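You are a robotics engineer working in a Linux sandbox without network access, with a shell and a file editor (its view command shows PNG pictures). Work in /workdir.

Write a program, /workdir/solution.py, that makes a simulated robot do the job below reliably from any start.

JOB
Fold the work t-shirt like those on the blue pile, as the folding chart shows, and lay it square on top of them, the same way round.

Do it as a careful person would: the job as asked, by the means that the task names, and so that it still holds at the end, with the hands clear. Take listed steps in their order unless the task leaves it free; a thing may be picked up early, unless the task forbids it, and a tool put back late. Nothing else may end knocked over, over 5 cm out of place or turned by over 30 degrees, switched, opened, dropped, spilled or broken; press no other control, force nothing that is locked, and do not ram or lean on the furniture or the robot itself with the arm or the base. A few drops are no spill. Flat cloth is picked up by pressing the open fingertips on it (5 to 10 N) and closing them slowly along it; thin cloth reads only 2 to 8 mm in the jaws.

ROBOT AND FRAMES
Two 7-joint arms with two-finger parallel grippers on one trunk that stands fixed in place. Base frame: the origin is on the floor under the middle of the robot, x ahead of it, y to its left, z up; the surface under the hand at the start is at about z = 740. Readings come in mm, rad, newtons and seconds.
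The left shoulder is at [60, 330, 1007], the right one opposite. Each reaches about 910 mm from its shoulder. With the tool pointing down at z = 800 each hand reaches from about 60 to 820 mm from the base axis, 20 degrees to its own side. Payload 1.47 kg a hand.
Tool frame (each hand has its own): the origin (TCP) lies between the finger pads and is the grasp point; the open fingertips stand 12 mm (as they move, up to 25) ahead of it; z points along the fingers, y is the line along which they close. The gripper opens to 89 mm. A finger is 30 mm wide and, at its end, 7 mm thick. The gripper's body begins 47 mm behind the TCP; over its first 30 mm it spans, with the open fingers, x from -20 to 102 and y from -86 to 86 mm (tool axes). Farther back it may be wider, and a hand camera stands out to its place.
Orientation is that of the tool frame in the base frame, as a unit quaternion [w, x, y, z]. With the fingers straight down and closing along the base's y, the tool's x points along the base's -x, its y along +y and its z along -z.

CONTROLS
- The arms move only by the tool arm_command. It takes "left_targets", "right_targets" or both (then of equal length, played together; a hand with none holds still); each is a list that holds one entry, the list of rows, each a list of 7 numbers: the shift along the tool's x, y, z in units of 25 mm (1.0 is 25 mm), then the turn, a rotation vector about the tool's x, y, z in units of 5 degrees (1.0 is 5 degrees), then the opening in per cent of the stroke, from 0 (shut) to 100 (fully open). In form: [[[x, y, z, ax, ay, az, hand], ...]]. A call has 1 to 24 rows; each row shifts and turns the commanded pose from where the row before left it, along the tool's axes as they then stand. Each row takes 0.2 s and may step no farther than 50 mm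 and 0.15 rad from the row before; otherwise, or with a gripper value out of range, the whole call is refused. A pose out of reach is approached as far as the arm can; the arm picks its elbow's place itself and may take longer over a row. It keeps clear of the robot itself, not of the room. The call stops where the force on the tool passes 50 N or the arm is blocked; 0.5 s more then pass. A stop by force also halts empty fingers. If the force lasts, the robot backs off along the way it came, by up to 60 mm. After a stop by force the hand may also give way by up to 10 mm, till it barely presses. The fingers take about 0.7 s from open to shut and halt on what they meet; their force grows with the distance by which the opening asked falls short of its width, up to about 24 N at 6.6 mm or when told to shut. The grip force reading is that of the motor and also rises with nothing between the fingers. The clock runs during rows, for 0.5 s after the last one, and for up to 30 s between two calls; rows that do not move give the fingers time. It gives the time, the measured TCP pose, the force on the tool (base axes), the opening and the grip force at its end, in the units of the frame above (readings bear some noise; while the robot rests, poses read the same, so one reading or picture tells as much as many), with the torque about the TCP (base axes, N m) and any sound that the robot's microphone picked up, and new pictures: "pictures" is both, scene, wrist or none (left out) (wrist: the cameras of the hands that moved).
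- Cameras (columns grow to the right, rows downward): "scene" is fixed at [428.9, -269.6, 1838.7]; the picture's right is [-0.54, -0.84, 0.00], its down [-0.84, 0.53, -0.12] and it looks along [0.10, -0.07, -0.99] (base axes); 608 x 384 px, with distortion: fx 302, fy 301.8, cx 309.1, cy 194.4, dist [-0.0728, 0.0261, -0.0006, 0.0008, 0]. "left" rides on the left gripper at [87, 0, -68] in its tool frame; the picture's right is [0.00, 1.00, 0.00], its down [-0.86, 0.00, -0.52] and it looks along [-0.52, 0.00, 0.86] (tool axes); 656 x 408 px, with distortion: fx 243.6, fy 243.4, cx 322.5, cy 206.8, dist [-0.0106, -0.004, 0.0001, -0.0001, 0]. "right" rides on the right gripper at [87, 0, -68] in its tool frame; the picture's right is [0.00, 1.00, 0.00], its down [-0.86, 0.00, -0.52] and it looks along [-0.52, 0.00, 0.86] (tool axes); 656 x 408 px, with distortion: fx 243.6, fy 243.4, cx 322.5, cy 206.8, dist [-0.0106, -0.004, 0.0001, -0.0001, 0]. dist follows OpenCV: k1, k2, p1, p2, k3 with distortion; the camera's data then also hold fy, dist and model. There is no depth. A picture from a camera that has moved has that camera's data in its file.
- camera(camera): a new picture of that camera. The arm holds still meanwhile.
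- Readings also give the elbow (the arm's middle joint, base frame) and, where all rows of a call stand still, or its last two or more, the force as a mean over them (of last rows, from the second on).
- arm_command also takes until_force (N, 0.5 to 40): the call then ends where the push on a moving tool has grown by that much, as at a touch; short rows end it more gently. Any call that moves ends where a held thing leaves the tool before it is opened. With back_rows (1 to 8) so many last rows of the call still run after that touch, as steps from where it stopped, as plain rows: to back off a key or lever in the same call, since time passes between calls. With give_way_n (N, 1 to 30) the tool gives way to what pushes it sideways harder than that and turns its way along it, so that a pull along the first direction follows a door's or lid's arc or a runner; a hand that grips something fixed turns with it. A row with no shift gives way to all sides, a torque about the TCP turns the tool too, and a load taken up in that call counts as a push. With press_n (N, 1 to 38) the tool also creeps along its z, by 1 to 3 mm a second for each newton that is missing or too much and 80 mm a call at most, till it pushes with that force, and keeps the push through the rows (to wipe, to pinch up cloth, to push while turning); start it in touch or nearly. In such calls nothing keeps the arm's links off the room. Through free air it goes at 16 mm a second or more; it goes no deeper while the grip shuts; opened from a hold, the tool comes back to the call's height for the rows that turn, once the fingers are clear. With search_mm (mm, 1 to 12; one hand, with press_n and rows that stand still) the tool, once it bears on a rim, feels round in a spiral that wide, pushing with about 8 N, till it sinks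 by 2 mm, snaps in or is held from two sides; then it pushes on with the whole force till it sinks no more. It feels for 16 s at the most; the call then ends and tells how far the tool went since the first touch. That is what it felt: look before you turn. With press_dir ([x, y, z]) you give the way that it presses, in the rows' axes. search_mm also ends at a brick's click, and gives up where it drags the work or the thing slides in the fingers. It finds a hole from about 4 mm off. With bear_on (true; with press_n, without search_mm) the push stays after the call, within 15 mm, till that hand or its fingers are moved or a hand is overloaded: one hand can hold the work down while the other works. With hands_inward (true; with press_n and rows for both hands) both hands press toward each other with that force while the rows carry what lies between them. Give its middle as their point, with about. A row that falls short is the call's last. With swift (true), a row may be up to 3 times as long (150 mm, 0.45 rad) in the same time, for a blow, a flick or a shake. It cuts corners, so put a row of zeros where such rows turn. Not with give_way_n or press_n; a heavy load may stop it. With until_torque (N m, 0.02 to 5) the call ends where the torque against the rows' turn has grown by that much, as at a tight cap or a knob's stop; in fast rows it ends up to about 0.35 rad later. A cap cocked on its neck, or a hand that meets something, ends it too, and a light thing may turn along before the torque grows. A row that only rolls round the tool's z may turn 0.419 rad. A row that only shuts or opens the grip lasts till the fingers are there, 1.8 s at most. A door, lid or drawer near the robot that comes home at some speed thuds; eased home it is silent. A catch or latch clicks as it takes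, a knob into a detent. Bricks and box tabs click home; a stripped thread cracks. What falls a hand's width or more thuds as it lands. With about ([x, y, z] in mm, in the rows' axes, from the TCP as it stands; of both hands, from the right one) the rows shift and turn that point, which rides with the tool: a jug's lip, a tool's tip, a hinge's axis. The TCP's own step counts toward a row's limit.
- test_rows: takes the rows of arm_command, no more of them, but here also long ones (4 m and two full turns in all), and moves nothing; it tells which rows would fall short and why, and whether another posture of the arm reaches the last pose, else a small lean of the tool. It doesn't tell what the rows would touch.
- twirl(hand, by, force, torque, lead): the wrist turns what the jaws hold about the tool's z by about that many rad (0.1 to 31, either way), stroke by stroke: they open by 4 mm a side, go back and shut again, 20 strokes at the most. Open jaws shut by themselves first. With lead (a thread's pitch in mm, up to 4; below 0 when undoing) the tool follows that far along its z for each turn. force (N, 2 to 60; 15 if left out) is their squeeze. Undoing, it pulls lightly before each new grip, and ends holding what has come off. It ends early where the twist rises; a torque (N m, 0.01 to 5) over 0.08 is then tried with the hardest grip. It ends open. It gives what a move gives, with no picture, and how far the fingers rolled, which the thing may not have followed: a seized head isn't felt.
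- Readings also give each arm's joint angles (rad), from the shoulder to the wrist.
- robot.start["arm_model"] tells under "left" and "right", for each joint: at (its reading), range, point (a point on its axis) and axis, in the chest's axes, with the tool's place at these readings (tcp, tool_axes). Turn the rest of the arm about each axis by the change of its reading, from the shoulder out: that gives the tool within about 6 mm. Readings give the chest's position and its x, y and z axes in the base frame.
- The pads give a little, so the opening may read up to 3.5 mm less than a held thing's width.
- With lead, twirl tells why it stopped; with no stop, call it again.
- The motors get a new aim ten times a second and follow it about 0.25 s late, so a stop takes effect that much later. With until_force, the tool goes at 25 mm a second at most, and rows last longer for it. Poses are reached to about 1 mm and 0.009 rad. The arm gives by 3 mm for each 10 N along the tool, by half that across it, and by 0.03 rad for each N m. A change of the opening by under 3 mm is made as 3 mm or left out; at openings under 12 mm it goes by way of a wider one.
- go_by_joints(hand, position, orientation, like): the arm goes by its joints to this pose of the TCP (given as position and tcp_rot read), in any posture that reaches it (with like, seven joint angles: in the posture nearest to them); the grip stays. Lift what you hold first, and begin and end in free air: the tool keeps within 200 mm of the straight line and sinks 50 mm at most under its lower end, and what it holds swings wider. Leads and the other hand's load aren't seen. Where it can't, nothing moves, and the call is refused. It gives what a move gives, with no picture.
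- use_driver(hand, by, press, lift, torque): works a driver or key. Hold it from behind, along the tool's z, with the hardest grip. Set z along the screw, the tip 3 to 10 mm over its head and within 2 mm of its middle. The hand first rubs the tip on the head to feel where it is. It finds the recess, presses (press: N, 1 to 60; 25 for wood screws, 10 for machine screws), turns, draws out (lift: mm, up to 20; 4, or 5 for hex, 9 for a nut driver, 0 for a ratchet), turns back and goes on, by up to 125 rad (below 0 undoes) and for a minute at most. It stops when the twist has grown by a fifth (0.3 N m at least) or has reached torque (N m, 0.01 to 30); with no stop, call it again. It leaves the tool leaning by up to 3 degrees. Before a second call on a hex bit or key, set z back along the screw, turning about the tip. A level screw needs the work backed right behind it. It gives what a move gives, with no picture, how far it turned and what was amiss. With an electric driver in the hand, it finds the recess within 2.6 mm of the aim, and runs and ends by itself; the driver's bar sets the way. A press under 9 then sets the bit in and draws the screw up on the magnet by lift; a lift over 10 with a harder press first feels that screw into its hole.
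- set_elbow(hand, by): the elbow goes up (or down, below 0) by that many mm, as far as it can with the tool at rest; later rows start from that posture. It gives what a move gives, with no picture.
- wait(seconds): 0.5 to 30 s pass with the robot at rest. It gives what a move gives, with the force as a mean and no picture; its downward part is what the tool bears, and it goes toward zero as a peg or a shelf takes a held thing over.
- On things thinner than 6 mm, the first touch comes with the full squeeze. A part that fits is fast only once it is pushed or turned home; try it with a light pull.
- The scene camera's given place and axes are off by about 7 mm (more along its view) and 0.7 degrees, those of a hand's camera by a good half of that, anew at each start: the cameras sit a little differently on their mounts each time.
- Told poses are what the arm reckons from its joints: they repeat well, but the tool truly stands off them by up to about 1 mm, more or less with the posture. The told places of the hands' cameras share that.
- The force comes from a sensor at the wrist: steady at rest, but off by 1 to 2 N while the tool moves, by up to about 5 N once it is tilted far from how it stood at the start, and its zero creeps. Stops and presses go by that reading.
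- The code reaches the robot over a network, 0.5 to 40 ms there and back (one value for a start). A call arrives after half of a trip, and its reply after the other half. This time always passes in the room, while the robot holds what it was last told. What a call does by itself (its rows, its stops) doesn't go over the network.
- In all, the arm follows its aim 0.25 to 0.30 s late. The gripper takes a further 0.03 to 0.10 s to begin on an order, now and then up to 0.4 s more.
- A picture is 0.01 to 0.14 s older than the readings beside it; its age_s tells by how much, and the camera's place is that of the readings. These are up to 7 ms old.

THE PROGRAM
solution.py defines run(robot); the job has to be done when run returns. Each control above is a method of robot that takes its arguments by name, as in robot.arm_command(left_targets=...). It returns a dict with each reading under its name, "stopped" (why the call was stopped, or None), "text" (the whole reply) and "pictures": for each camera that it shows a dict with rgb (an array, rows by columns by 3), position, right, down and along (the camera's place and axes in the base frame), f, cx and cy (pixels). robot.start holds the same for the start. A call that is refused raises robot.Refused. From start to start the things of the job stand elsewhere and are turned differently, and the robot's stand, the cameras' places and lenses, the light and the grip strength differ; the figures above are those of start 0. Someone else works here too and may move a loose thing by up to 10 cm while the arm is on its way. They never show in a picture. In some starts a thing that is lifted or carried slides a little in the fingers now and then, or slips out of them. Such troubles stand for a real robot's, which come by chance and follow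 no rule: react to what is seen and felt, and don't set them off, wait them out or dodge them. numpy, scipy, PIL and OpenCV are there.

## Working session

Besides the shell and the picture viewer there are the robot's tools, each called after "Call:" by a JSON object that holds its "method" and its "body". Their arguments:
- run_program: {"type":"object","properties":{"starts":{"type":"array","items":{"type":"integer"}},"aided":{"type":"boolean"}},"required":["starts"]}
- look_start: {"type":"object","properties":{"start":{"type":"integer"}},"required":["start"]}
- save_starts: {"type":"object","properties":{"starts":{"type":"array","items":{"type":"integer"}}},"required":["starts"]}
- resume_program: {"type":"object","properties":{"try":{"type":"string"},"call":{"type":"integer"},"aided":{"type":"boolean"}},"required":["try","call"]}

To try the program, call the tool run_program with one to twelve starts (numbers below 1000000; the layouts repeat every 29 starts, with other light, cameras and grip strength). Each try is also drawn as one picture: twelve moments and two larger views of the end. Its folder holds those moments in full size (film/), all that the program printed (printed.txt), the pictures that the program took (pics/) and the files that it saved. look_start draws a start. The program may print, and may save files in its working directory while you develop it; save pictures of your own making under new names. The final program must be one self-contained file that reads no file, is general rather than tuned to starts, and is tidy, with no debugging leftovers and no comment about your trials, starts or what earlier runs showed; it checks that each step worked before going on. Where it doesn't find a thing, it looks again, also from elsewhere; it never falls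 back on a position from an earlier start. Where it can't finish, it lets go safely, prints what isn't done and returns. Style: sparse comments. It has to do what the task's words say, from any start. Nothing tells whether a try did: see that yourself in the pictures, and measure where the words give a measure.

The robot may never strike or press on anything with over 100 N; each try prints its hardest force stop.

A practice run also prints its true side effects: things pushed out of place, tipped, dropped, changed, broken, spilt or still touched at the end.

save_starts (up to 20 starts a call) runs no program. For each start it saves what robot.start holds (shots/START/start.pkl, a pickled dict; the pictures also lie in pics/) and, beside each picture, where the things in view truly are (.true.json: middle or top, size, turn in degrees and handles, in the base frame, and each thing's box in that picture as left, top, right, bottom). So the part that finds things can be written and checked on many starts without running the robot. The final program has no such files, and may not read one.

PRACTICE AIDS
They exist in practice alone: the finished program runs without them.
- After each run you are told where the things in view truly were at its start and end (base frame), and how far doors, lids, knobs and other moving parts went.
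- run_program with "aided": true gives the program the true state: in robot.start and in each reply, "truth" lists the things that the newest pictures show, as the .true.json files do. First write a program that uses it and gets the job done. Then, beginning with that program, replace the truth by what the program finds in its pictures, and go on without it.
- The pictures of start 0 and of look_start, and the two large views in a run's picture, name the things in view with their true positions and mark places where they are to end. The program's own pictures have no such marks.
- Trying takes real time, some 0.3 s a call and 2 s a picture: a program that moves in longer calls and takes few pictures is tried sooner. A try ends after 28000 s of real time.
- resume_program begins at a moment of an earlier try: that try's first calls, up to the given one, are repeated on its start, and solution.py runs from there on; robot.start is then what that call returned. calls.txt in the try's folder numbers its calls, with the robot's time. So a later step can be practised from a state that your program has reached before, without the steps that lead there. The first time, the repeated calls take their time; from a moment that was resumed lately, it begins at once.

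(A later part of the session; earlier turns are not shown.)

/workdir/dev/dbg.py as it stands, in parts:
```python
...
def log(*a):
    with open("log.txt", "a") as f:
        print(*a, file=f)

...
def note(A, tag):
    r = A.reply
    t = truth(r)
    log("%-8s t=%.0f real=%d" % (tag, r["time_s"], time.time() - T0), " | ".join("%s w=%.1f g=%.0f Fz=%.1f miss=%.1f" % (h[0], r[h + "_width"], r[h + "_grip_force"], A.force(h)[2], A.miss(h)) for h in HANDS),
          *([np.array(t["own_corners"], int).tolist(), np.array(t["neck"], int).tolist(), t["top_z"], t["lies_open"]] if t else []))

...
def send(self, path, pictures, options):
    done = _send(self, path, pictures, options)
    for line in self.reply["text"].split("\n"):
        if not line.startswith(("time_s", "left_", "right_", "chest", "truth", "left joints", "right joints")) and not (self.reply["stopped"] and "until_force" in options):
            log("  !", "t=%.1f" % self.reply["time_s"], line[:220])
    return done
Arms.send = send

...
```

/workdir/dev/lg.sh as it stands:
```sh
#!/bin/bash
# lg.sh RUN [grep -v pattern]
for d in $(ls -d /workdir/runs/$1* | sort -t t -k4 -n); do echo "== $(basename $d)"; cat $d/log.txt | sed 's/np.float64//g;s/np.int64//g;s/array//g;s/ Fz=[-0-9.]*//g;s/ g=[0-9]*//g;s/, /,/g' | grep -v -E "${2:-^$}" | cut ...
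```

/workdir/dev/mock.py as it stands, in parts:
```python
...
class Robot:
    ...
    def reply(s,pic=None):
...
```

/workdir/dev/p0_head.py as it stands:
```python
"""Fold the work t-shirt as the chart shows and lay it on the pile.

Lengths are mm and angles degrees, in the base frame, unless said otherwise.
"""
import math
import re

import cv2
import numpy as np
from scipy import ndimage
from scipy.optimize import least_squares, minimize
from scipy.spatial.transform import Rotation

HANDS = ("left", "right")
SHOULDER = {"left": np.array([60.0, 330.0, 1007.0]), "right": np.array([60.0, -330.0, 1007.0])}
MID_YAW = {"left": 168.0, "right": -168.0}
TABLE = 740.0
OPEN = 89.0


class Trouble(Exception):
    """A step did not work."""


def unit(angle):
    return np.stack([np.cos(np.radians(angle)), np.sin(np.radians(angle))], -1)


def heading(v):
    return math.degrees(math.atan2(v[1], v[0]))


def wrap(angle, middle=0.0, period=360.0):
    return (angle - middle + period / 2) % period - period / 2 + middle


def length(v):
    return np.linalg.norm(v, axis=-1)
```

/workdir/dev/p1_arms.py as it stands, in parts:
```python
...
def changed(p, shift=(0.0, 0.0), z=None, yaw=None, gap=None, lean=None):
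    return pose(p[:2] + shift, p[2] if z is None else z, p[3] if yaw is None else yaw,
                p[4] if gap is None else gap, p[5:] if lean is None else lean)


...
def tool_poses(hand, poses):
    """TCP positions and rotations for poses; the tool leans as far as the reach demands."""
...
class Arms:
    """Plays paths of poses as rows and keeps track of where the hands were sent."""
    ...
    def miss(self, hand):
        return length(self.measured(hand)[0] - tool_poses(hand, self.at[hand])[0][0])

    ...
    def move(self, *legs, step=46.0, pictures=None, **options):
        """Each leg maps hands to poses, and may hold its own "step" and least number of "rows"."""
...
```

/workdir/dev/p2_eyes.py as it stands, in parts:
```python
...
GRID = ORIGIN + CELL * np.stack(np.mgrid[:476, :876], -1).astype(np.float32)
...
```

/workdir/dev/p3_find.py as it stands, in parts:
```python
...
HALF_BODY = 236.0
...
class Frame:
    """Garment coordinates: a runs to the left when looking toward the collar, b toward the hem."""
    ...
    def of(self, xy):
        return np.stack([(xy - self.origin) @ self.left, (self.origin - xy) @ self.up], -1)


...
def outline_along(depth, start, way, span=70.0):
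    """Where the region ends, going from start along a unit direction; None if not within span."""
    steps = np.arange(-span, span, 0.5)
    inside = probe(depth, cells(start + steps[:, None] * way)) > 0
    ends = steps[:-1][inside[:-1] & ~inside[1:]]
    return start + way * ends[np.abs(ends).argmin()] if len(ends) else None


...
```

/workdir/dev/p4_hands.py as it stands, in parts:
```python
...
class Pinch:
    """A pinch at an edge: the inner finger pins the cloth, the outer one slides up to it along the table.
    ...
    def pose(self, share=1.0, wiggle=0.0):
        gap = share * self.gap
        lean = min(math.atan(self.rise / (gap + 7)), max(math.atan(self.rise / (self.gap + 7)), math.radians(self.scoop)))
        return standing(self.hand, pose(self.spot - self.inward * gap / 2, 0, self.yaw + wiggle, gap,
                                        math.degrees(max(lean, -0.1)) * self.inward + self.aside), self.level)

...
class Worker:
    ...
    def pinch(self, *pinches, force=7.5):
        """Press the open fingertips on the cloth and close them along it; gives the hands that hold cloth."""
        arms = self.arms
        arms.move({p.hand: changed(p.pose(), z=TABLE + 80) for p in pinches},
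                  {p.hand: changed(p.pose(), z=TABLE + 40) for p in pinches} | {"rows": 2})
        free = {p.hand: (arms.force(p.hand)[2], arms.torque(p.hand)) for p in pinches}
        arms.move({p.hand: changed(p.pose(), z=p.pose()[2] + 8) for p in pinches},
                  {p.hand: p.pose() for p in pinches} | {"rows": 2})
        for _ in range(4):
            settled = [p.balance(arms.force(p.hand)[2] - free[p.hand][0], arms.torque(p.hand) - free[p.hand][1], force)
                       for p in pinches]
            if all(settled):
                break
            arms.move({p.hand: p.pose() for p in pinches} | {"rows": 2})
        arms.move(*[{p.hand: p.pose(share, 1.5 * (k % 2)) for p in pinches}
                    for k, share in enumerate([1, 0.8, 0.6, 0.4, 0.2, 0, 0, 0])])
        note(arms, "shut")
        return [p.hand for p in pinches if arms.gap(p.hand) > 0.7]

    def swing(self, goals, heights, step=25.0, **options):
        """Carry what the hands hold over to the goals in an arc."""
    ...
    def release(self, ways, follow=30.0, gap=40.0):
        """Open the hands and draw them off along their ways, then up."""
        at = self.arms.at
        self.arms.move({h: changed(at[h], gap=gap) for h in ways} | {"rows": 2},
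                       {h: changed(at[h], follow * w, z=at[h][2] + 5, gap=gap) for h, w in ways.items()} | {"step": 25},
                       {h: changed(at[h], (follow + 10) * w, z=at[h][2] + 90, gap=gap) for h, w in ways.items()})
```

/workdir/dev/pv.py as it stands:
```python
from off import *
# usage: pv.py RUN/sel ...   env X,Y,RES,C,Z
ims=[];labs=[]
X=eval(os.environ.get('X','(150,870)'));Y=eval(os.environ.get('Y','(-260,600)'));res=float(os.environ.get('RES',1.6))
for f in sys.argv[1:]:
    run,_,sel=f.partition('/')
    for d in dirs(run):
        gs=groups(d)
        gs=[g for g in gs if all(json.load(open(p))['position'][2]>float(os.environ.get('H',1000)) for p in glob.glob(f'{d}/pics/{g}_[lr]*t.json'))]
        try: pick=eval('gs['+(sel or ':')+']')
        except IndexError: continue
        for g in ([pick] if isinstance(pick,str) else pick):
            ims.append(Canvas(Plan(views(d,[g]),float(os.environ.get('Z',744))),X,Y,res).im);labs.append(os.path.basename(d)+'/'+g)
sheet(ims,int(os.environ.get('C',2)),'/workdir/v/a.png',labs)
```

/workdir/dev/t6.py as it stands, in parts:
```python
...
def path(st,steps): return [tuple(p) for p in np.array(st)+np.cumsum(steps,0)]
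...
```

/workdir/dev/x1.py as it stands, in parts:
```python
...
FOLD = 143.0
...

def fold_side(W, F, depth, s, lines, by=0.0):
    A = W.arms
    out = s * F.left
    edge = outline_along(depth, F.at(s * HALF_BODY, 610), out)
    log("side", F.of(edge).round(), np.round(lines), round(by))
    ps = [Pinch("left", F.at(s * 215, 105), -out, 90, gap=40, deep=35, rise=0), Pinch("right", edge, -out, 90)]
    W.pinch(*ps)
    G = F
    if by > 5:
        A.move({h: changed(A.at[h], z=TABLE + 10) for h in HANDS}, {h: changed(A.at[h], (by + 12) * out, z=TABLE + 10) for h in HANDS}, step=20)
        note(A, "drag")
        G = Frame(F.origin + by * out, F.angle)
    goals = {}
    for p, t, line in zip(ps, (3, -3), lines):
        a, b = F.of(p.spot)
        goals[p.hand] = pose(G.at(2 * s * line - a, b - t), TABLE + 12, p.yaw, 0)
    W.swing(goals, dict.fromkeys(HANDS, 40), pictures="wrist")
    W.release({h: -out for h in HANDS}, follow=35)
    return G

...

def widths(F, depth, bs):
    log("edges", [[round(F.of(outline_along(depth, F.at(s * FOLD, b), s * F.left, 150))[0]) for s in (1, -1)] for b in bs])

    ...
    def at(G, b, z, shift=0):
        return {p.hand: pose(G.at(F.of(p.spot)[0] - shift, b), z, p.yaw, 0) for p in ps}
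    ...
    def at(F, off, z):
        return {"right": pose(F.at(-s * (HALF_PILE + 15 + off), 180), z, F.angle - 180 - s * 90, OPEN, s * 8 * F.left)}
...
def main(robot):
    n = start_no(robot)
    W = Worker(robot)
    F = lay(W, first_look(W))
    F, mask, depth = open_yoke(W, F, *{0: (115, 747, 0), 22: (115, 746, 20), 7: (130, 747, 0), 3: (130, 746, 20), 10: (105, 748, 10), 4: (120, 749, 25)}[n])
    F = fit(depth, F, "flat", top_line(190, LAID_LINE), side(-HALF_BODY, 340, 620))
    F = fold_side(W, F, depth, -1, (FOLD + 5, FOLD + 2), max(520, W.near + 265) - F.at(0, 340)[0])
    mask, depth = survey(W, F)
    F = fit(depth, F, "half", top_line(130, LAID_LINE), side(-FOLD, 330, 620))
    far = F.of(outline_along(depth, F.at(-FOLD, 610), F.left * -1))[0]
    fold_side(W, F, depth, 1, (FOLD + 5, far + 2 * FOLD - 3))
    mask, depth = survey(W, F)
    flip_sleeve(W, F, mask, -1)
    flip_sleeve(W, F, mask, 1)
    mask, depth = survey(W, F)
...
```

```bash
cd /workdir/dev && W=150 ./lg.sh 028 "push|^hang|^grips|^lay|^look|^  File|^    [~a-zA-Z]" | sed 's/\[\[[0-9]*,[-0-9]*,[0-9]*\].*//' ; C=6 RES=3.2 Y="(-220,600)" python3 pv.py 028/3:
```

```text
== 028_start0
shut     t=24 real=70 l w=3.5 miss=7.6 | r w=3.5 miss=6.1 
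laid     t=39 real=209 l w=3.5 miss=1.1 | r w=3.5 miss=1.9 
laid [514. 536.] 87.0 0.94
lack {-115: 76,115: 92}
lack {-115: -4,115: 0}
flat [500. 536.] 88.8 0.87
side [-235.  610.] [148. 145.] 78
shut     t=68 real=374 l w=4.0 miss=5.5 | r w=3.5 miss=7.5 
drag     t=70 real=394 l w=4.0 miss=0.8 | r w=3.5 miss=1.6 
half [574. 541.] 89.8 0.97
side [248. 610.] [148. 142.] 0
shut     t=86 real=518 l w=3.5 miss=2.3 | r w=4.0 miss=6.0 
sleeve 230 186
shut     t=100 real=634 l w=4.0 miss=5.3 | r w=88.8 miss=0.6 
sleeve 276 160
shut     t=115 real=759 l w=34.7 miss=15.7 | r w=88.8 miss=1.5 
  ! t=116.3 stopped in row 4 (left hand): the held thing left the tool; the commanded pose is now the measured one
_sleeve
<run_path>.Trouble: a move was stopped: stopped in row 4 (left hand): the held thing left the tool; the commanded pose is now the measured one

== 028_start10
shut     t=23 real=57 l w=3.7 miss=6.2 | r w=3.2 miss=5.8 
laid     t=40 real=217 l w=3.7 miss=1.4 | r w=3.2 miss=3.0 
laid [478. 515.] 92.3 0.96
lack {-105: 108,105: 99}
])
                     ~~~~~~~~~^^^^^^^^^^^^^^^^^^^^^^^^^^^^^^^^^^^^^^^^^^^^^^^^^^^^^^^^^^^^^^^^^^^^^^^^^^^^^^^^^^^^^^^^^^^^^^^^^^^^^^^^^^^^^^^^^^^^^^^^
               ~~~~^^^^^^^^^^^^^^^^^^^^^^^^^^^^^^^^^^^^^^^^^^^^^^
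                      ~~~^~~~~~~~~~~~~
TypeError: unsupported operand type(s) for -: 'NoneType' and 'float'

== 028_start22
shut     t=22 real=58 l w=3.5 miss=6.1 | r w=3.8 miss=6.1 
laid     t=37 real=208 l w=3.1 miss=1.0 | r w=4.5 miss=2.1 
laid [478. 508.] 90.4 0.95
lack {-115: 84,115: 84}
lack {-115: -7,115: 4}
flat [478. 510.] 90.5 0.84
side [-236.  610.] [148. 145.] 39
shut     t=68 real=373 l w=3.8 miss=5.0 | r w=3.5 miss=6.7 
drag     t=69 real=387 l w=3.8 miss=0.8 | r w=3.5 miss=0.4 
half [511. 515.] 91.4 0.91
side [247. 610.] [148. 142.] 0
shut     t=86 real=522 l w=3.5 miss=2.8 | r w=3.1 miss=3.6 
sleeve 252 192
shut     t=102 real=661 l w=2.4 miss=6.9 | r w=88.5 miss=0.4 
sleeve 257 167
  ! t=111.7 left hand out of reach,approached as far as the arm can: row 1 (row 1: the arm would meet the robot's body; short by 29.0 mm and 0.0 rad)
  ! t=112.5 left hand out of reach,approached as far as the arm can: row 1 (row 1: the arm would meet the robot's body; short by 37.0 mm and 0.0 rad)
  ! t=113.2 left hand out of reach,approached as far as the arm can: row 1 (row 1: the arm would meet the robot's body; short by 38.0 mm and 0.0 rad)
  ! t=114.0 left hand out of reach,approached as far as the arm can: row 1 (row 1: the arm would meet the robot's body; short by 39.0 mm and 0.0 rad)
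  ! t=114.8 left hand out of reach,approached as far as the arm can: row 1 (row 1: the arm would meet the robot's body; short by 40.0 mm and 0.0 rad)
  ! t=115.6 left hand out of reach,approached as far as the arm can: row 1 (row 1: the arm would meet the robot's body; short by 41.0 mm and 0.0 rad)
  ! t=116.4 left hand out of reach,approached as far as the arm can: row 1 (row 1: the arm would meet the robot's body; short by 41.0 mm and 0.0 rad)
  ! t=117.2 left hand out of reach,approached as far as the arm can: row 1 (row 1: the arm would meet the robot's body; short by 41.0 mm and 0.0 rad)
  ! t=118.0 left hand out of reach,approached as far as the arm can: row 1 (row 1: the arm would meet the robot's body; short by 41.0 mm and 0.0 rad)
  ! t=118.7 left hand out of reach,approached as far as the arm can: row 1 (row 1: the arm would meet the robot's body; short by 41.0 mm and 0.0 rad)
  ! t=119.5 left hand out of reach,approached as far as the arm can: row 1 (row 1: the arm would meet the robot's body; short by 41.0 mm and 0.0 rad)
  ! t=120.9 left hand out of reach,approached as far as the arm can: row 1 (row 1: the arm would meet the robot's body; short by 42.0 mm and 0.035 rad
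  ! t=121.9 stops so far: 1,the hardest at 70 N
  ! t=121.9 stopped in row 2 (left hand): the force on the tool passed its limit at 70 N (the readings are from after the stop); the commanded pose is
ms.move(*[{p.hand: p.pose(share,1.5 * (k % 2)) for p in pinches}
                for k,share in enumerate([1,0.8,0.6,0.4,0.2,0,0,0])])
                ^^^^^^^^^^^^^^^^^^^^^^^^^^^^^^^^^^^^^^^^^^^^^^^^^^^^^^^^^^^^^
<run_path>.Trouble: a move was stopped: stopped in row 2 (left hand): the force on the tool passed its limit at 70 N (the readings are from after the 

== 028_start3
shut     t=26 real=78 l w=2.8 miss=7.9 | r w=4.4 miss=6.3 
laid     t=42 real=256 l w=2.8 miss=1.4 | r w=3.2 miss=3.8 
laid [515. 536.] 88.4 0.98
lack {-130: 64,130: 71}
lack {-130: 0,130: -15}
flat [500. 537.] 89.9 0.87
side [-226.  610.] [148. 145.] 69
shut     t=71 real=427 l w=4.8 miss=7.2 | r w=4.0 miss=6.7 
drag     t=73 real=454 l w=4.4 miss=0.4 | r w=4.0 miss=1.6 
half [559. 542.] 92.0 0.94
side [255. 610.] [148. 142.] 0
shut     t=88 real=584 l w=4.4 miss=2.2 | r w=3.2 miss=3.6 
sleeve 223 198
shut     t=103 real=693 l w=4.4 miss=5.3 | r w=88.4 miss=0.5 
sleeve 269 175
  ! t=118.2 stops so far: 1,the hardest at 54 N
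  ! t=118.2 stopped in row 7 (left hand): the force on the tool passed its limit at 54 N (the readings are from after the stop); the commanded pose is
ms.move(*[{p.hand: p.pose(share,1.5 * (k % 2)) for p in pinches}
                for k,share in enumerate([1,0.8,0.6,0.4,0.2,0,0,0])])
                ^^^^^^^^^^^^^^^^^^^^^^^^^^^^^^^^^^^^^^^^^^^^^^^^^^^^^^^^^^^^^
<run_path>.Trouble: a move was stopped: stopped in row 7 (left hand): the force on the tool passed its limit at 54 N (the readings are from after the 

== 028_start4
shut     t=24 real=68 l w=4.1 miss=5.4 | r w=3.7 miss=7.0 
laid     t=41 real=226 l w=4.1 miss=1.3 | r w=3.7 miss=3.9 
laid [491. 506.] 90.4 0.96
lack {-120: 84,120: 84}
lack {-120: 22,120: 7}
lack {-120: 4,120: 6}
flat [488. 499.] 90.8 0.83
side [-234.  610.] [148. 145.] 27
shut     t=80 real=402 l w=4.1 miss=7.2 | r w=3.7 miss=6.4 
drag     t=81 real=415 l w=4.1 miss=0.9 | r w=3.7 miss=1.3 
half [504. 500.] 91.9 0.93
side [247. 610.] [148. 142.] 0
  ! t=95.2 stops so far: 1,the hardest at 50 N
  ! t=95.2 stopped in row 8 (left hand): the force on the tool passed its limit at 50 N (the readings are from after the stop); the commanded pose is 
ms.move(*[{p.hand: p.pose(share,1.5 * (k % 2)) for p in pinches}
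                for k,share in enumerate([1,0.8,0.6,0.4,0.2,0,0,0])])
                ^^^^^^^^^^^^^^^^^^^^^^^^^^^^^^^^^^^^^^^^^^^^^^^^^^^^^^^^^^^^^
<run_path>.Trouble: a move was stopped: stopped in row 8 (left hand): the force on the tool passed its limit at 50 N (the readings are from after the 

== 028_start7
shut     t=23 real=54 l w=3.1 miss=6.3 | r w=3.9 miss=5.0 
laid     t=40 real=216 l w=3.1 miss=0.9 | r w=3.5 miss=1.6 
laid [484. 507.] 90.0 0.96
lack {-130: 69,130: 70}
lack {-130: -5,130: 2}
flat [486. 507.] 90.1 0.87
side [-236.  610.] [148. 145.] 34
shut     t=69 real=383 l w=3.9 miss=5.1 | r w=4.7 miss=6.7 
drag     t=70 real=400 l w=3.5 miss=1.2 | r w=4.3 miss=0.8 
half [513. 513.] 90.6 0.98
side [246. 610.] [148. 141.] 0
shut     t=90 real=561 l w=3.9 miss=2.4 | r w=3.5 miss=2.8 
sleeve 251 174
shut     t=107 real=691 l w=3.9 miss=6.6 | r w=88.5 miss=0.8 
sleeve 259 176
  ! t=116.2 left hand out of reach,approached as far as the arm can: row 1 (row 1: the arm would meet the robot's body; short by 30.0 mm and 0.0 rad)
  ! t=117.0 left hand out of reach,approached as far as the arm can: row 1 (row 1: the arm would meet the robot's body; short by 38.0 mm and 0.0 rad)
  ! t=117.7 left hand out of reach,approached as far as the arm can: row 1 (row 1: the arm would meet the robot's body; short by 39.0 mm and 0.0 rad)
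  ! t=118.5 left hand out of reach,approached as far as the arm can: row 1 (row 1: the arm would meet the robot's body; short by 40.0 mm and 0.0 rad)
  ! t=119.2 left hand out of reach,approached as far as the arm can: row 1 (row 1: the arm would meet the robot's body; short by 41.0 mm and 0.0 rad)
  ! t=120.0 left hand out of reach,approached as far as the arm can: row 1 (row 1: the arm would meet the robot's body; short by 42.0 mm and 0.0 rad)
  ! t=120.8 left hand out of reach,approached as far as the arm can: row 1 (row 1: the arm would meet the robot's body; short by 42.0 mm and 0.0 rad)
  ! t=121.5 left hand out of reach,approached as far as the arm can: row 1 (row 1: the arm would meet the robot's body; short by 42.0 mm and 0.0 rad)
  ! t=122.3 left hand out of reach,approached as far as the arm can: row 1 (row 1: the arm would meet the robot's body; short by 42.0 mm and 0.0 rad)
  ! t=123.1 left hand out of reach,approached as far as the arm can: row 1 (row 1: the arm would meet the robot's body; short by 42.0 mm and 0.0 rad)
  ! t=123.8 left hand out of reach,approached as far as the arm can: row 1 (row 1: the arm would meet the robot's body; short by 42.0 mm and 0.0 rad)
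  ! t=124.6 left hand out of reach,approached as far as the arm can: row 1 (row 1: the arm would meet the robot's body; short by 43.0 mm and 0.035 rad
  ! t=125.6 stops so far: 1,the hardest at 96 N
  ! t=125.6 stopped in row 2 (left hand): the force on the tool passed its limit at 96 N (the readings are from after the stop); the commanded pose is
ms.move(*[{p.hand: p.pose(share,1.5 * (k % 2)) for p in pinches}
                for k,share in enumerate([1,0.8,0.6,0.4,0.2,0,0,0])])
                ^^^^^^^^^^^^^^^^^^^^^^^^^^^^^^^^^^^^^^^^^^^^^^^^^^^^^^^^^^^^^
<run_path>.Trouble: a move was stopped: stopped in row 2 (left hand): the force on the tool passed its limit at 96 N (the readings are from after the 
```

View /workdir/v/a.png

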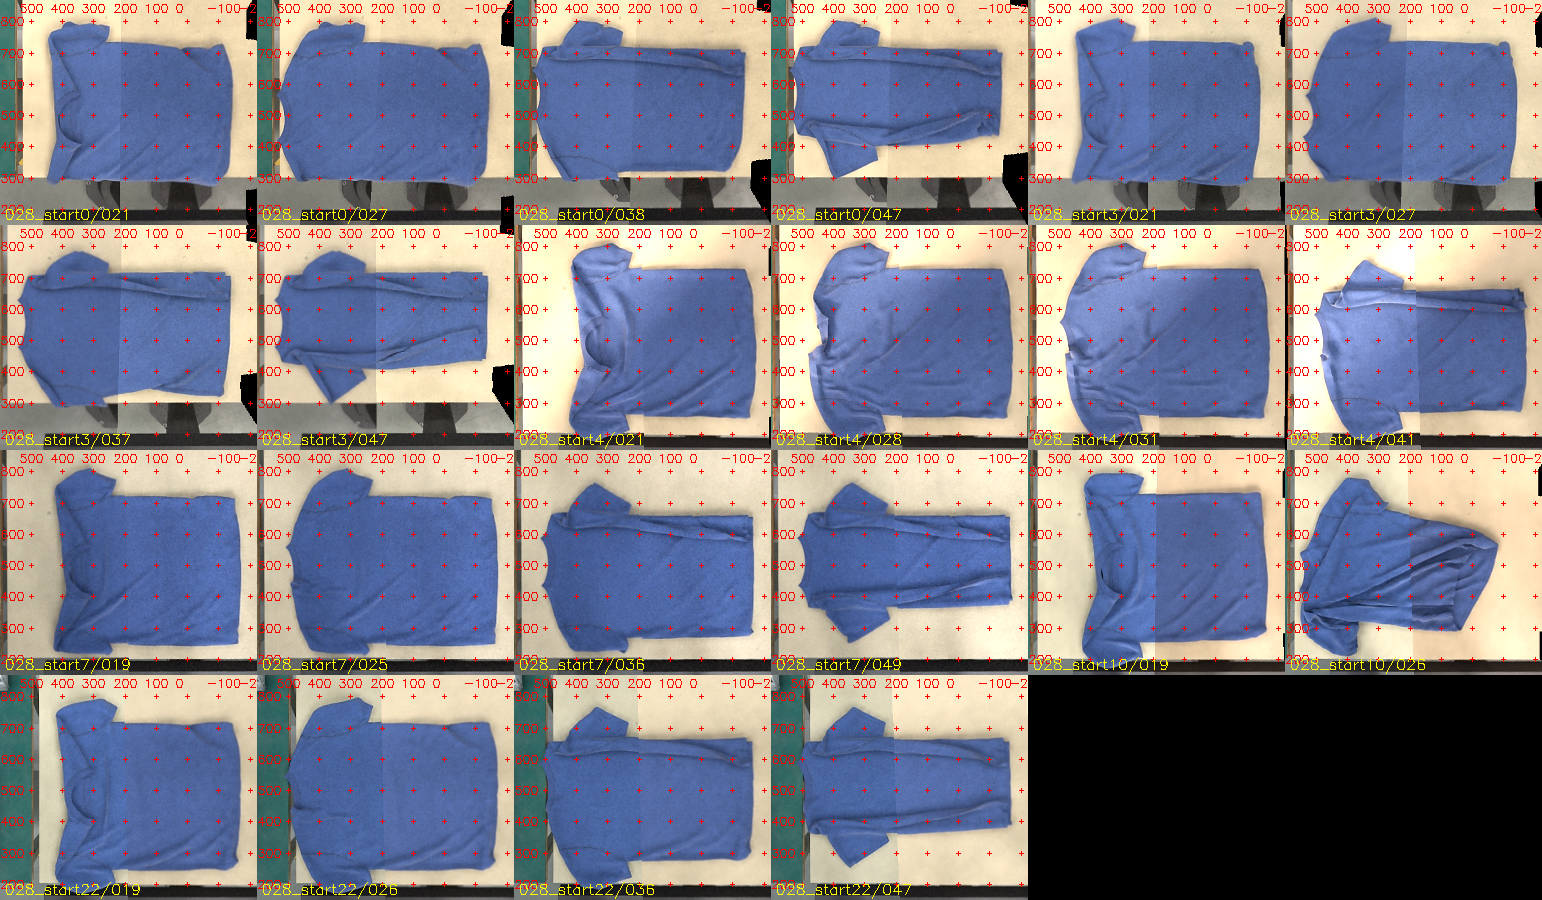

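```bash
cd /workdir/dev && for s in 4 3 0; do grep -v "^  File\|^    [~a-zA-Z^]" ../runs/028_start$s/log.txt | tail -16 | cut -c1-200 | head -11; echo; done; tail -5 ../runs/028_start4/calls.txt | cut -c1-600; cat ../runs/028_start4/printed.txt | tail; ls ../runs/028_start4 ../runs/028_start4/film
```

```text
     l push 6.0 inner 0.25 rise 1.4 level -3.2 aside 0
     r push 5.2 inner 0.76 rise 3.4 level -4.3 aside 2
shut     t=80 real=402 l w=4.1 g=9 Fz=7.3 miss=7.2 | r w=3.7 g=10 Fz=9.0 miss=6.4 [[730, -133, 745], [266, -145, 742], [202, 360, 744], [762, 355, 741]] [484, 475, 744] 774.0 0.89
drag     t=81 real=415 l w=4.1 g=9 Fz=-0.3 miss=0.9 | r w=3.7 g=10 Fz=0.4 miss=1.3 [[765, -135, 748], [283, -147, 742], [203, 358, 745], [763, 355, 741]] [510, 483, 742] 772.0 0.91
look     t=89 real=483 l w=88.7 g=0 Fz=0.1 miss=1.3 | r w=88.7 g=0 Fz=0.1 miss=1.0 [[622, -161, 761], [283, -147, 742], [203, 358, 745], [737, 373, 743]] [508, 484, 742] 774.0 0.79
half [504. 500.] 91.9 0.93
side [247. 610.] [148. 142.] 0
     l push 9.5 inner 0.16 rise 0.0 level -2.5 aside 0
     r push 8.3 inner 0.54 rise 2.0 level -2.5 aside 0
  ! t=95.2 stops so far: 1, the hardest at 50 N
  ! t=95.2 stopped in row 8 (left hand): the force on the tool passed its limit at 50 N (the readings are from after the stop); the commanded pose is now the measured one

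look     t=97 real=652 l w=88.8 g=0 Fz=-0.1 miss=0.2 | r w=88.4 g=0 Fz=0.1 miss=1.0 [[656, -123, 764], [542, -105, 758], [332, 368, 761], [770, 366, 741]] [558, 520, 742] 775.0 0.63
sleeve 223 198
     l push 4.7 inner 0.68 rise 2.0 level -2.5 aside 10
shut     t=103 real=693 l w=4.4 g=28 Fz=5.8 miss=5.3 | r w=88.4 g=0 Fz=-0.2 miss=0.5 [[656, -123, 764], [542, -105, 758], [332, 368, 761], [754, 356, 745]] [558, 520, 742] 775.0 0.63
sleeve 269 175
     l push 5.9 inner 1.04 rise 2.0 level -2.5 aside 0
     l push 5.5 inner 1.24 rise 3.4 level -3.7 aside 0
     l push 6.0 inner 1.28 rise 4.8 level -5.0 aside 0
     l push 4.8 inner 1.15 rise 6.2 level -6.0 aside 0
  ! t=118.2 stops so far: 1, the hardest at 54 N
  ! t=118.2 stopped in row 7 (left hand): the force on the tool passed its limit at 54 N (the readings are from after the stop); the commanded pose is now the measured one

     r push 7.7 inner 0.33 rise 3.4 level -3.7 aside 0
shut     t=86 real=518 l w=3.5 g=6 Fz=7.9 miss=2.3 | r w=4.0 g=6 Fz=16.2 miss=6.0 [[647, -131, 759], [356, -89, 741], [267, 406, 708], [799, 385, 743]] [572, 518, 742] 773.0 0.78
look     t=93 real=597 l w=88.8 g=0 Fz=-0.2 miss=0.6 | r w=88.8 g=0 Fz=-0.3 miss=0.5 [[647, -131, 759], [494, -91, 755], [323, 410, 750], [799, 385, 743]] [572, 518, 742] 773.0 0.65
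sleeve 230 186
     l push 4.1 inner 0.57 rise 2.0 level -2.5 aside 14
shut     t=100 real=634 l w=4.0 g=24 Fz=5.1 miss=5.3 | r w=88.8 g=0 Fz=-0.3 miss=0.6 [[647, -131, 759], [494, -91, 755], [323, 410, 750], [799, 383, 745]] [572, 518, 742] 773.0 0.65
sleeve 276 160
     l push 5.0 inner 1.00 rise 2.0 level -2.5 aside 0
     l push 4.5 inner 1.06 rise 3.4 level -4.0 aside 0
     l push 5.4 inner 1.03 rise 4.8 level -5.6 aside 0
     l push 2.6 inner 1.02 rise 6.2 level -6.0 aside 0

28 86.3 s arm_command
29 88.9 s arm_command
30 92.1 s arm_command
31 93.3 s arm_command
32 95.2 s arm_command
FAILED
../runs/028_start4:
calls.txt
film
film.png
log.txt
pics
printed.txt
solution.py

../runs/028_start4/film:
00_0s.png
01_5s.png
02_17s.png
03_24s.png
04_30s.png
05_47s.png
06_53s.png
07_69s.png
08_76s.png
09_81s.png
10_95s.png
11_95s.png
```

View /workdir/runs/028_start4/film.png

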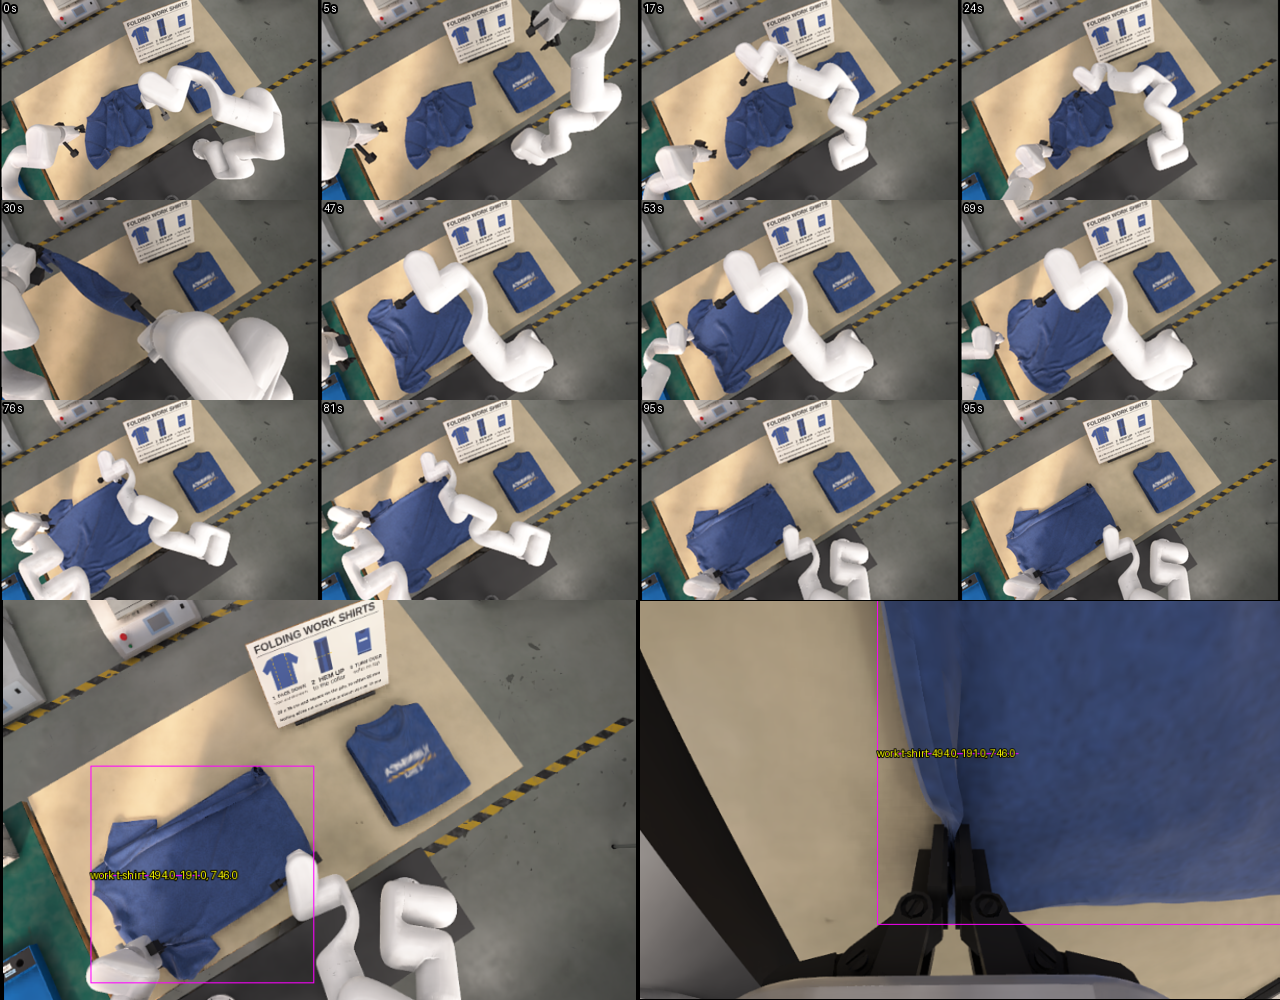

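```bash
cd /workdir/dev && python3 - <<'EOF'
s=open('x1.py').read()
a=s.index("def fold_side"); b=s.index("def widths")
s=s[:a]+'''def fold_side(W, F, depth, s, lines, by=None):
    A = W.arms
    out = s * F.left
    edge = outline_along(depth, F.at(s * HALF_BODY, 610), out)
    log("side", F.of(edge).round(), np.round(lines), by and np.round(by))
    ps = [Pinch("left", F.at(s * 240, 125), -out, 90, gap=40, deep=35, rise=0), Pinch("right", edge, -out, 90)]
    W.pinch(*ps)
    G = F
    if by:
        A.move({h: changed(A.at[h], z=TABLE + 10) for h in HANDS}, {h: changed(A.at[h], (d + 18) * out, z=TABLE + 10) for h, d in zip(HANDS, by)}, step=20)
        note(A, "drag")
        top, hem = F.at(0, 125) + by[0] * out, F.at(0, 610) + by[1] * out
        G = Frame(top + 125 * unit(heading(top - hem)), heading(top - hem))
    goals = {}
    for p, t, line in zip(ps, (3, -3), lines):
        a, b = F.of(p.spot)
        goals[p.hand] = pose(G.at(2 * s * line - a, b - t), TABLE + 12, p.yaw + G.angle - F.angle, 0)
    W.swing(goals, dict.fromkeys(HANDS, 40), pictures="wrist")
    W.release({h: -out for h in HANDS}, follow=35)
    return G

def flip_sleeve(W, F, mask, s):
    A = W.arms
    out = s * F.left
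    ab = F.of(GRID[mask & (GRID[..., 0] > W.near + 25)])
    ab = ab[(ab[:, 1] < 380) & (s * ab[:, 0] > FOLD + 15)]
    if len(ab) < 20:
        return
    tip = (s * ab[:, 0]).max()
    b = ab[s * ab[:, 0] > tip - 30, 1].mean()
    log("sleeve", round(tip), round(b))
    p = Pinch("left", F.at(s * tip, b), -out, 90)
    W.pinch(p)
    a = tip - 35
    W.swing({"left": pose(F.at(s * (2 * 70 - a), b), TABLE + 15, p.yaw, 0)}, {"left": 0.6 * (a - 64)})
    W.release({"left": -out}, follow=35)

'''+s[b:]
s=s.replace("*{0: (115, 747, 0), 22: (115, 746, 20), 7: (130, 747, 0), 3: (130, 746, 20), 10: (105, 748, 10), 4: (120, 749, 25)}[n]","128, 746.5, 10")
s=s.replace("max(520, W.near + 265) - F.at(0, 340)[0])","[565 - F.at(0, 125)[0], max(515, W.near + 265) - F.at(0, 610)[0]])")
open('x1.py','w').write(s)
s=open('p4_hands.py').read()
s=s.replace("""        free = {p.hand""","""        if any(arms.miss(p.hand) > 8 for p in pinches):
            raise Trouble("a hand cannot reach the cloth")
        free = {p.hand""")
open('p4_hands.py','w').write(s)
s=open('dbg.py').read()
s=s.replace("""    return done
Arms.send""","""    if self.reply["stopped"] and "reach" not in self.reply["stopped"]:
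        for h in path[0]:
            log("   stop", h, *[np.round(self.reply[h + k], 2).tolist() for k in ("_position", "_wrist_force", "_ft_torque", "_joint angles", "_elbow")], tool_poses(h, path[-1][h])[0].round())
    return done
Arms.send""")
open('dbg.py','w').write(s)
EOF
./mk.sh p0_head.py p1_arms.py p2_eyes.py p3_find.py p4_hands.py dbg.py x1.py tail.py
N=26 python3 mock.py 027_start22 "['000','005','006','019','031','031','045','045','055','063','069','005','005','005','072','072','072','005','005']"
```

```text
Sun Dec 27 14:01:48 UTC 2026
grips [638. -18.] 19 0.74 [(([426., 148.]), 303, (0)), (([ 576., -279.]), -85, (0))]
lay 490 -169.74237691431568 414.0076230856843 1358.75 226.4164506744404
laid [473. 508.] 90.9 0.97
lack {-128: 82, 128: 72}
lack {-128: 8, 128: -3}
flat [479. 502.] 90.0 0.72
side [-237.  610.] [148. 145.] [86. 36.]
half [545. 488.] 90.1 0.76
side [250. 610.] [148. 136.] None
sleeve 269 153
centred [534. 490.] 90.4
edges [[141, -146], [138, -143], [155, -146], [152, -153], [141, -154]]
hem [-112.  651.] -20 [11. -4.]
hem [107. 658.] 0 [-0. -0.]
collar [546. 304.] 85.3 0.78
pile [ 445. -666.] -5.9 0.84
pile [ 445. -666.] -5.9 0.84
pile [ 445. -666.] -5.9 0.84
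centred [548. 301.] 87.2
edges [[145, -158], [142, -139], [148, -127]]
length [(336.0), (345.0), (342.0)]
corner [-107.   11.] 0 [ 0. -0.]
corner [115.  18.] 10 [6. 1.]
pile [ 445. -666.] -5.9 0.84
pile [ 445. -666.] -5.9 0.84
mock time 205
```

Call:
{"method": "run_program", "body": {"starts": [0,22,7,3,10,4], "aided": true}}

```text
start 0: the program ran to its end; ended at 146 s after 57 calls; force stops 0; side effects: ws tee is still touched; picture: runs/029_start0/film.png
truly, at the start (base frame, mm): work t-shirt middle [579.0, -48.0, 751.0], its own corners (two of the hem, then the upper outer ends) [[728.0, -12.0, 766.0], [469.0, 47.0, 790.0], [733.0, -321.0, 741.0], [420.0, 236.0, 741.0]], the middle of its top edge [742.0, 61.0, 742.0], 47% lying open; folded work t-shirt middle [526.0, -617.0, 789.0], turned -86.0 degrees; folded work t-shirt middle [541.0, -610.0, 769.0], turned -85.0 degrees; folded work t-shirt middle [535.0, -609.0, 749.0], turned -88.0 degrees
truly, at the end (base frame, mm): work t-shirt middle [586.0, 115.0, 785.0], its own corners (two of the hem, then the upper outer ends) [[663.0, 108.0, 962.0], [488.0, 115.0, 957.0], [637.0, 173.0, 749.0], [541.0, 200.0, 752.0]], the middle of its top edge [578.0, 314.0, 742.0], 29% lying open
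FAILED

start 22: the program ran to its end; ended at 142 s after 58 calls; force stops 0; side effects: ws tee is still touched; picture: runs/029_start22/film.png
truly, at the start (base frame, mm): work t-shirt middle [447.0, -110.0, 751.0], its own corners (two of the hem, then the upper outer ends) [[600.0, -95.0, 766.0], [351.0, -1.0, 790.0], [562.0, -402.0, 741.0], [329.0, 193.0, 741.0]], the middle of its top edge [624.0, -25.0, 742.0], 47% lying open
truly, at the end (base frame, mm): work t-shirt middle [532.0, 117.0, 766.0], its own corners (two of the hem, then the upper outer ends) [[621.0, 180.0, 877.0], [482.0, 126.0, 916.0], [577.0, 187.0, 758.0], [495.0, 177.0, 761.0]], the middle of its top edge [562.0, 304.0, 742.0], 29% lying open
FAILED

start 7: the program ran to its end; ended at 111 s after 42 calls; force stops 1, the hardest at 50 N; side effects: ws tee is still touched; picture: runs/029_start7/film.png
truly, at the start (base frame, mm): work t-shirt middle [440.0, 14.0, 751.0], its own corners (two of the hem, then the upper outer ends) [[594.0, 18.0, 766.0], [352.0, 128.0, 790.0], [537.0, -285.0, 741.0], [342.0, 323.0, 741.0]], the middle of its top edge [623.0, 87.0, 742.0], 47% lying open; folded work t-shirt middle [469.0, -556.0, 789.0], turned -85.0 degrees; folded work t-shirt middle [484.0, -548.0, 769.0], turned -84.0 degrees; folded work t-shirt middle [478.0, -546.0, 749.0], turned -87.0 degrees
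truly, at the end (base frame, mm): work t-shirt middle [535.0, 201.0, 747.0], its own corners (two of the hem, then the upper outer ends) [[590.0, -157.0, 759.0], [459.0, -148.0, 754.0], [380.0, 392.0, 758.0], [520.0, 373.0, 764.0]], the middle of its top edge [570.0, 494.0, 742.0], 57% lying open
FAILED

start 3: the program ran to its end; ended at 62 s after 18 calls; force stops 0; side effects: none; picture: runs/029_start3/film.png
truly, at the start (base frame, mm): work t-shirt middle [570.0, -8.0, 751.0], its own corners (two of the hem, then the upper outer ends) [[717.0, 35.0, 766.0], [455.0, 81.0, 790.0], [738.0, -273.0, 741.0], [397.0, 267.0, 741.0]], the middle of its top edge [728.0, 109.0, 742.0], 47% lying open
truly, at the end (base frame, mm): work t-shirt middle [484.0, 298.0, 740.0], its own corners (two of the hem, then the upper outer ends) [[659.0, -38.0, 773.0], [257.0, 27.0, 719.0], [285.0, 485.0, 614.0], [754.0, 369.0, 741.0]], the middle of its top edge [489.0, 556.0, 742.0], 72% lying open
FAILED

start 10: the program ran to its end; ended at 140 s after 57 calls; force stops 0; side effects: ws tee is still touched; picture: runs/029_start10/film.png
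truly, at the start (base frame, mm): work t-shirt middle [418.0, 57.0, 751.0], its own corners (two of the hem, then the upper outer ends) [[569.0, 84.0, 766.0], [313.0, 158.0, 790.0], [557.0, -224.0, 741.0], [275.0, 349.0, 741.0]], the middle of its top edge [587.0, 157.0, 742.0], 47% lying open; folded work t-shirt middle [414.0, -558.0, 789.0], turned -92.0 degrees; folded work t-shirt middle [431.0, -559.0, 769.0], turned -90.0 degrees; folding chart middle [761.0, -555.0, 875.0], turned -92.0 degrees; folded work t-shirt middle [425.0, -556.0, 749.0], turned -93.0 degrees
truly, at the end (base frame, mm): work t-shirt middle [541.0, 119.0, 773.0], its own corners (two of the hem, then the upper outer ends) [[624.0, 152.0, 893.0], [469.0, 121.0, 957.0], [599.0, 183.0, 757.0], [492.0, 190.0, 745.0]], the middle of its top edge [560.0, 312.0, 742.0], 28% lying open
FAILED

start 4: the program ran to its end; ended at 142 s after 59 calls; force stops 0; side effects: ws tee is still touched; picture: runs/029_start4/film.png
truly, at the start (base frame, mm): work t-shirt middle [469.0, 15.0, 751.0], its own corners (two of the hem, then the upper outer ends) [[619.0, 46.0, 766.0], [362.0, 113.0, 790.0], [615.0, -263.0, 741.0], [319.0, 303.0, 741.0]], the middle of its top edge [636.0, 118.0, 742.0], 47% lying open
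truly, at the end (base frame, mm): work t-shirt middle [538.0, 117.0, 768.0], its own corners (two of the hem, then the upper outer ends) [[637.0, 167.0, 890.0], [479.0, 118.0, 942.0], [589.0, 191.0, 755.0], [514.0, 172.0, 761.0]], the middle of its top edge [556.0, 308.0, 742.0], 30% lying open
FAILED
```

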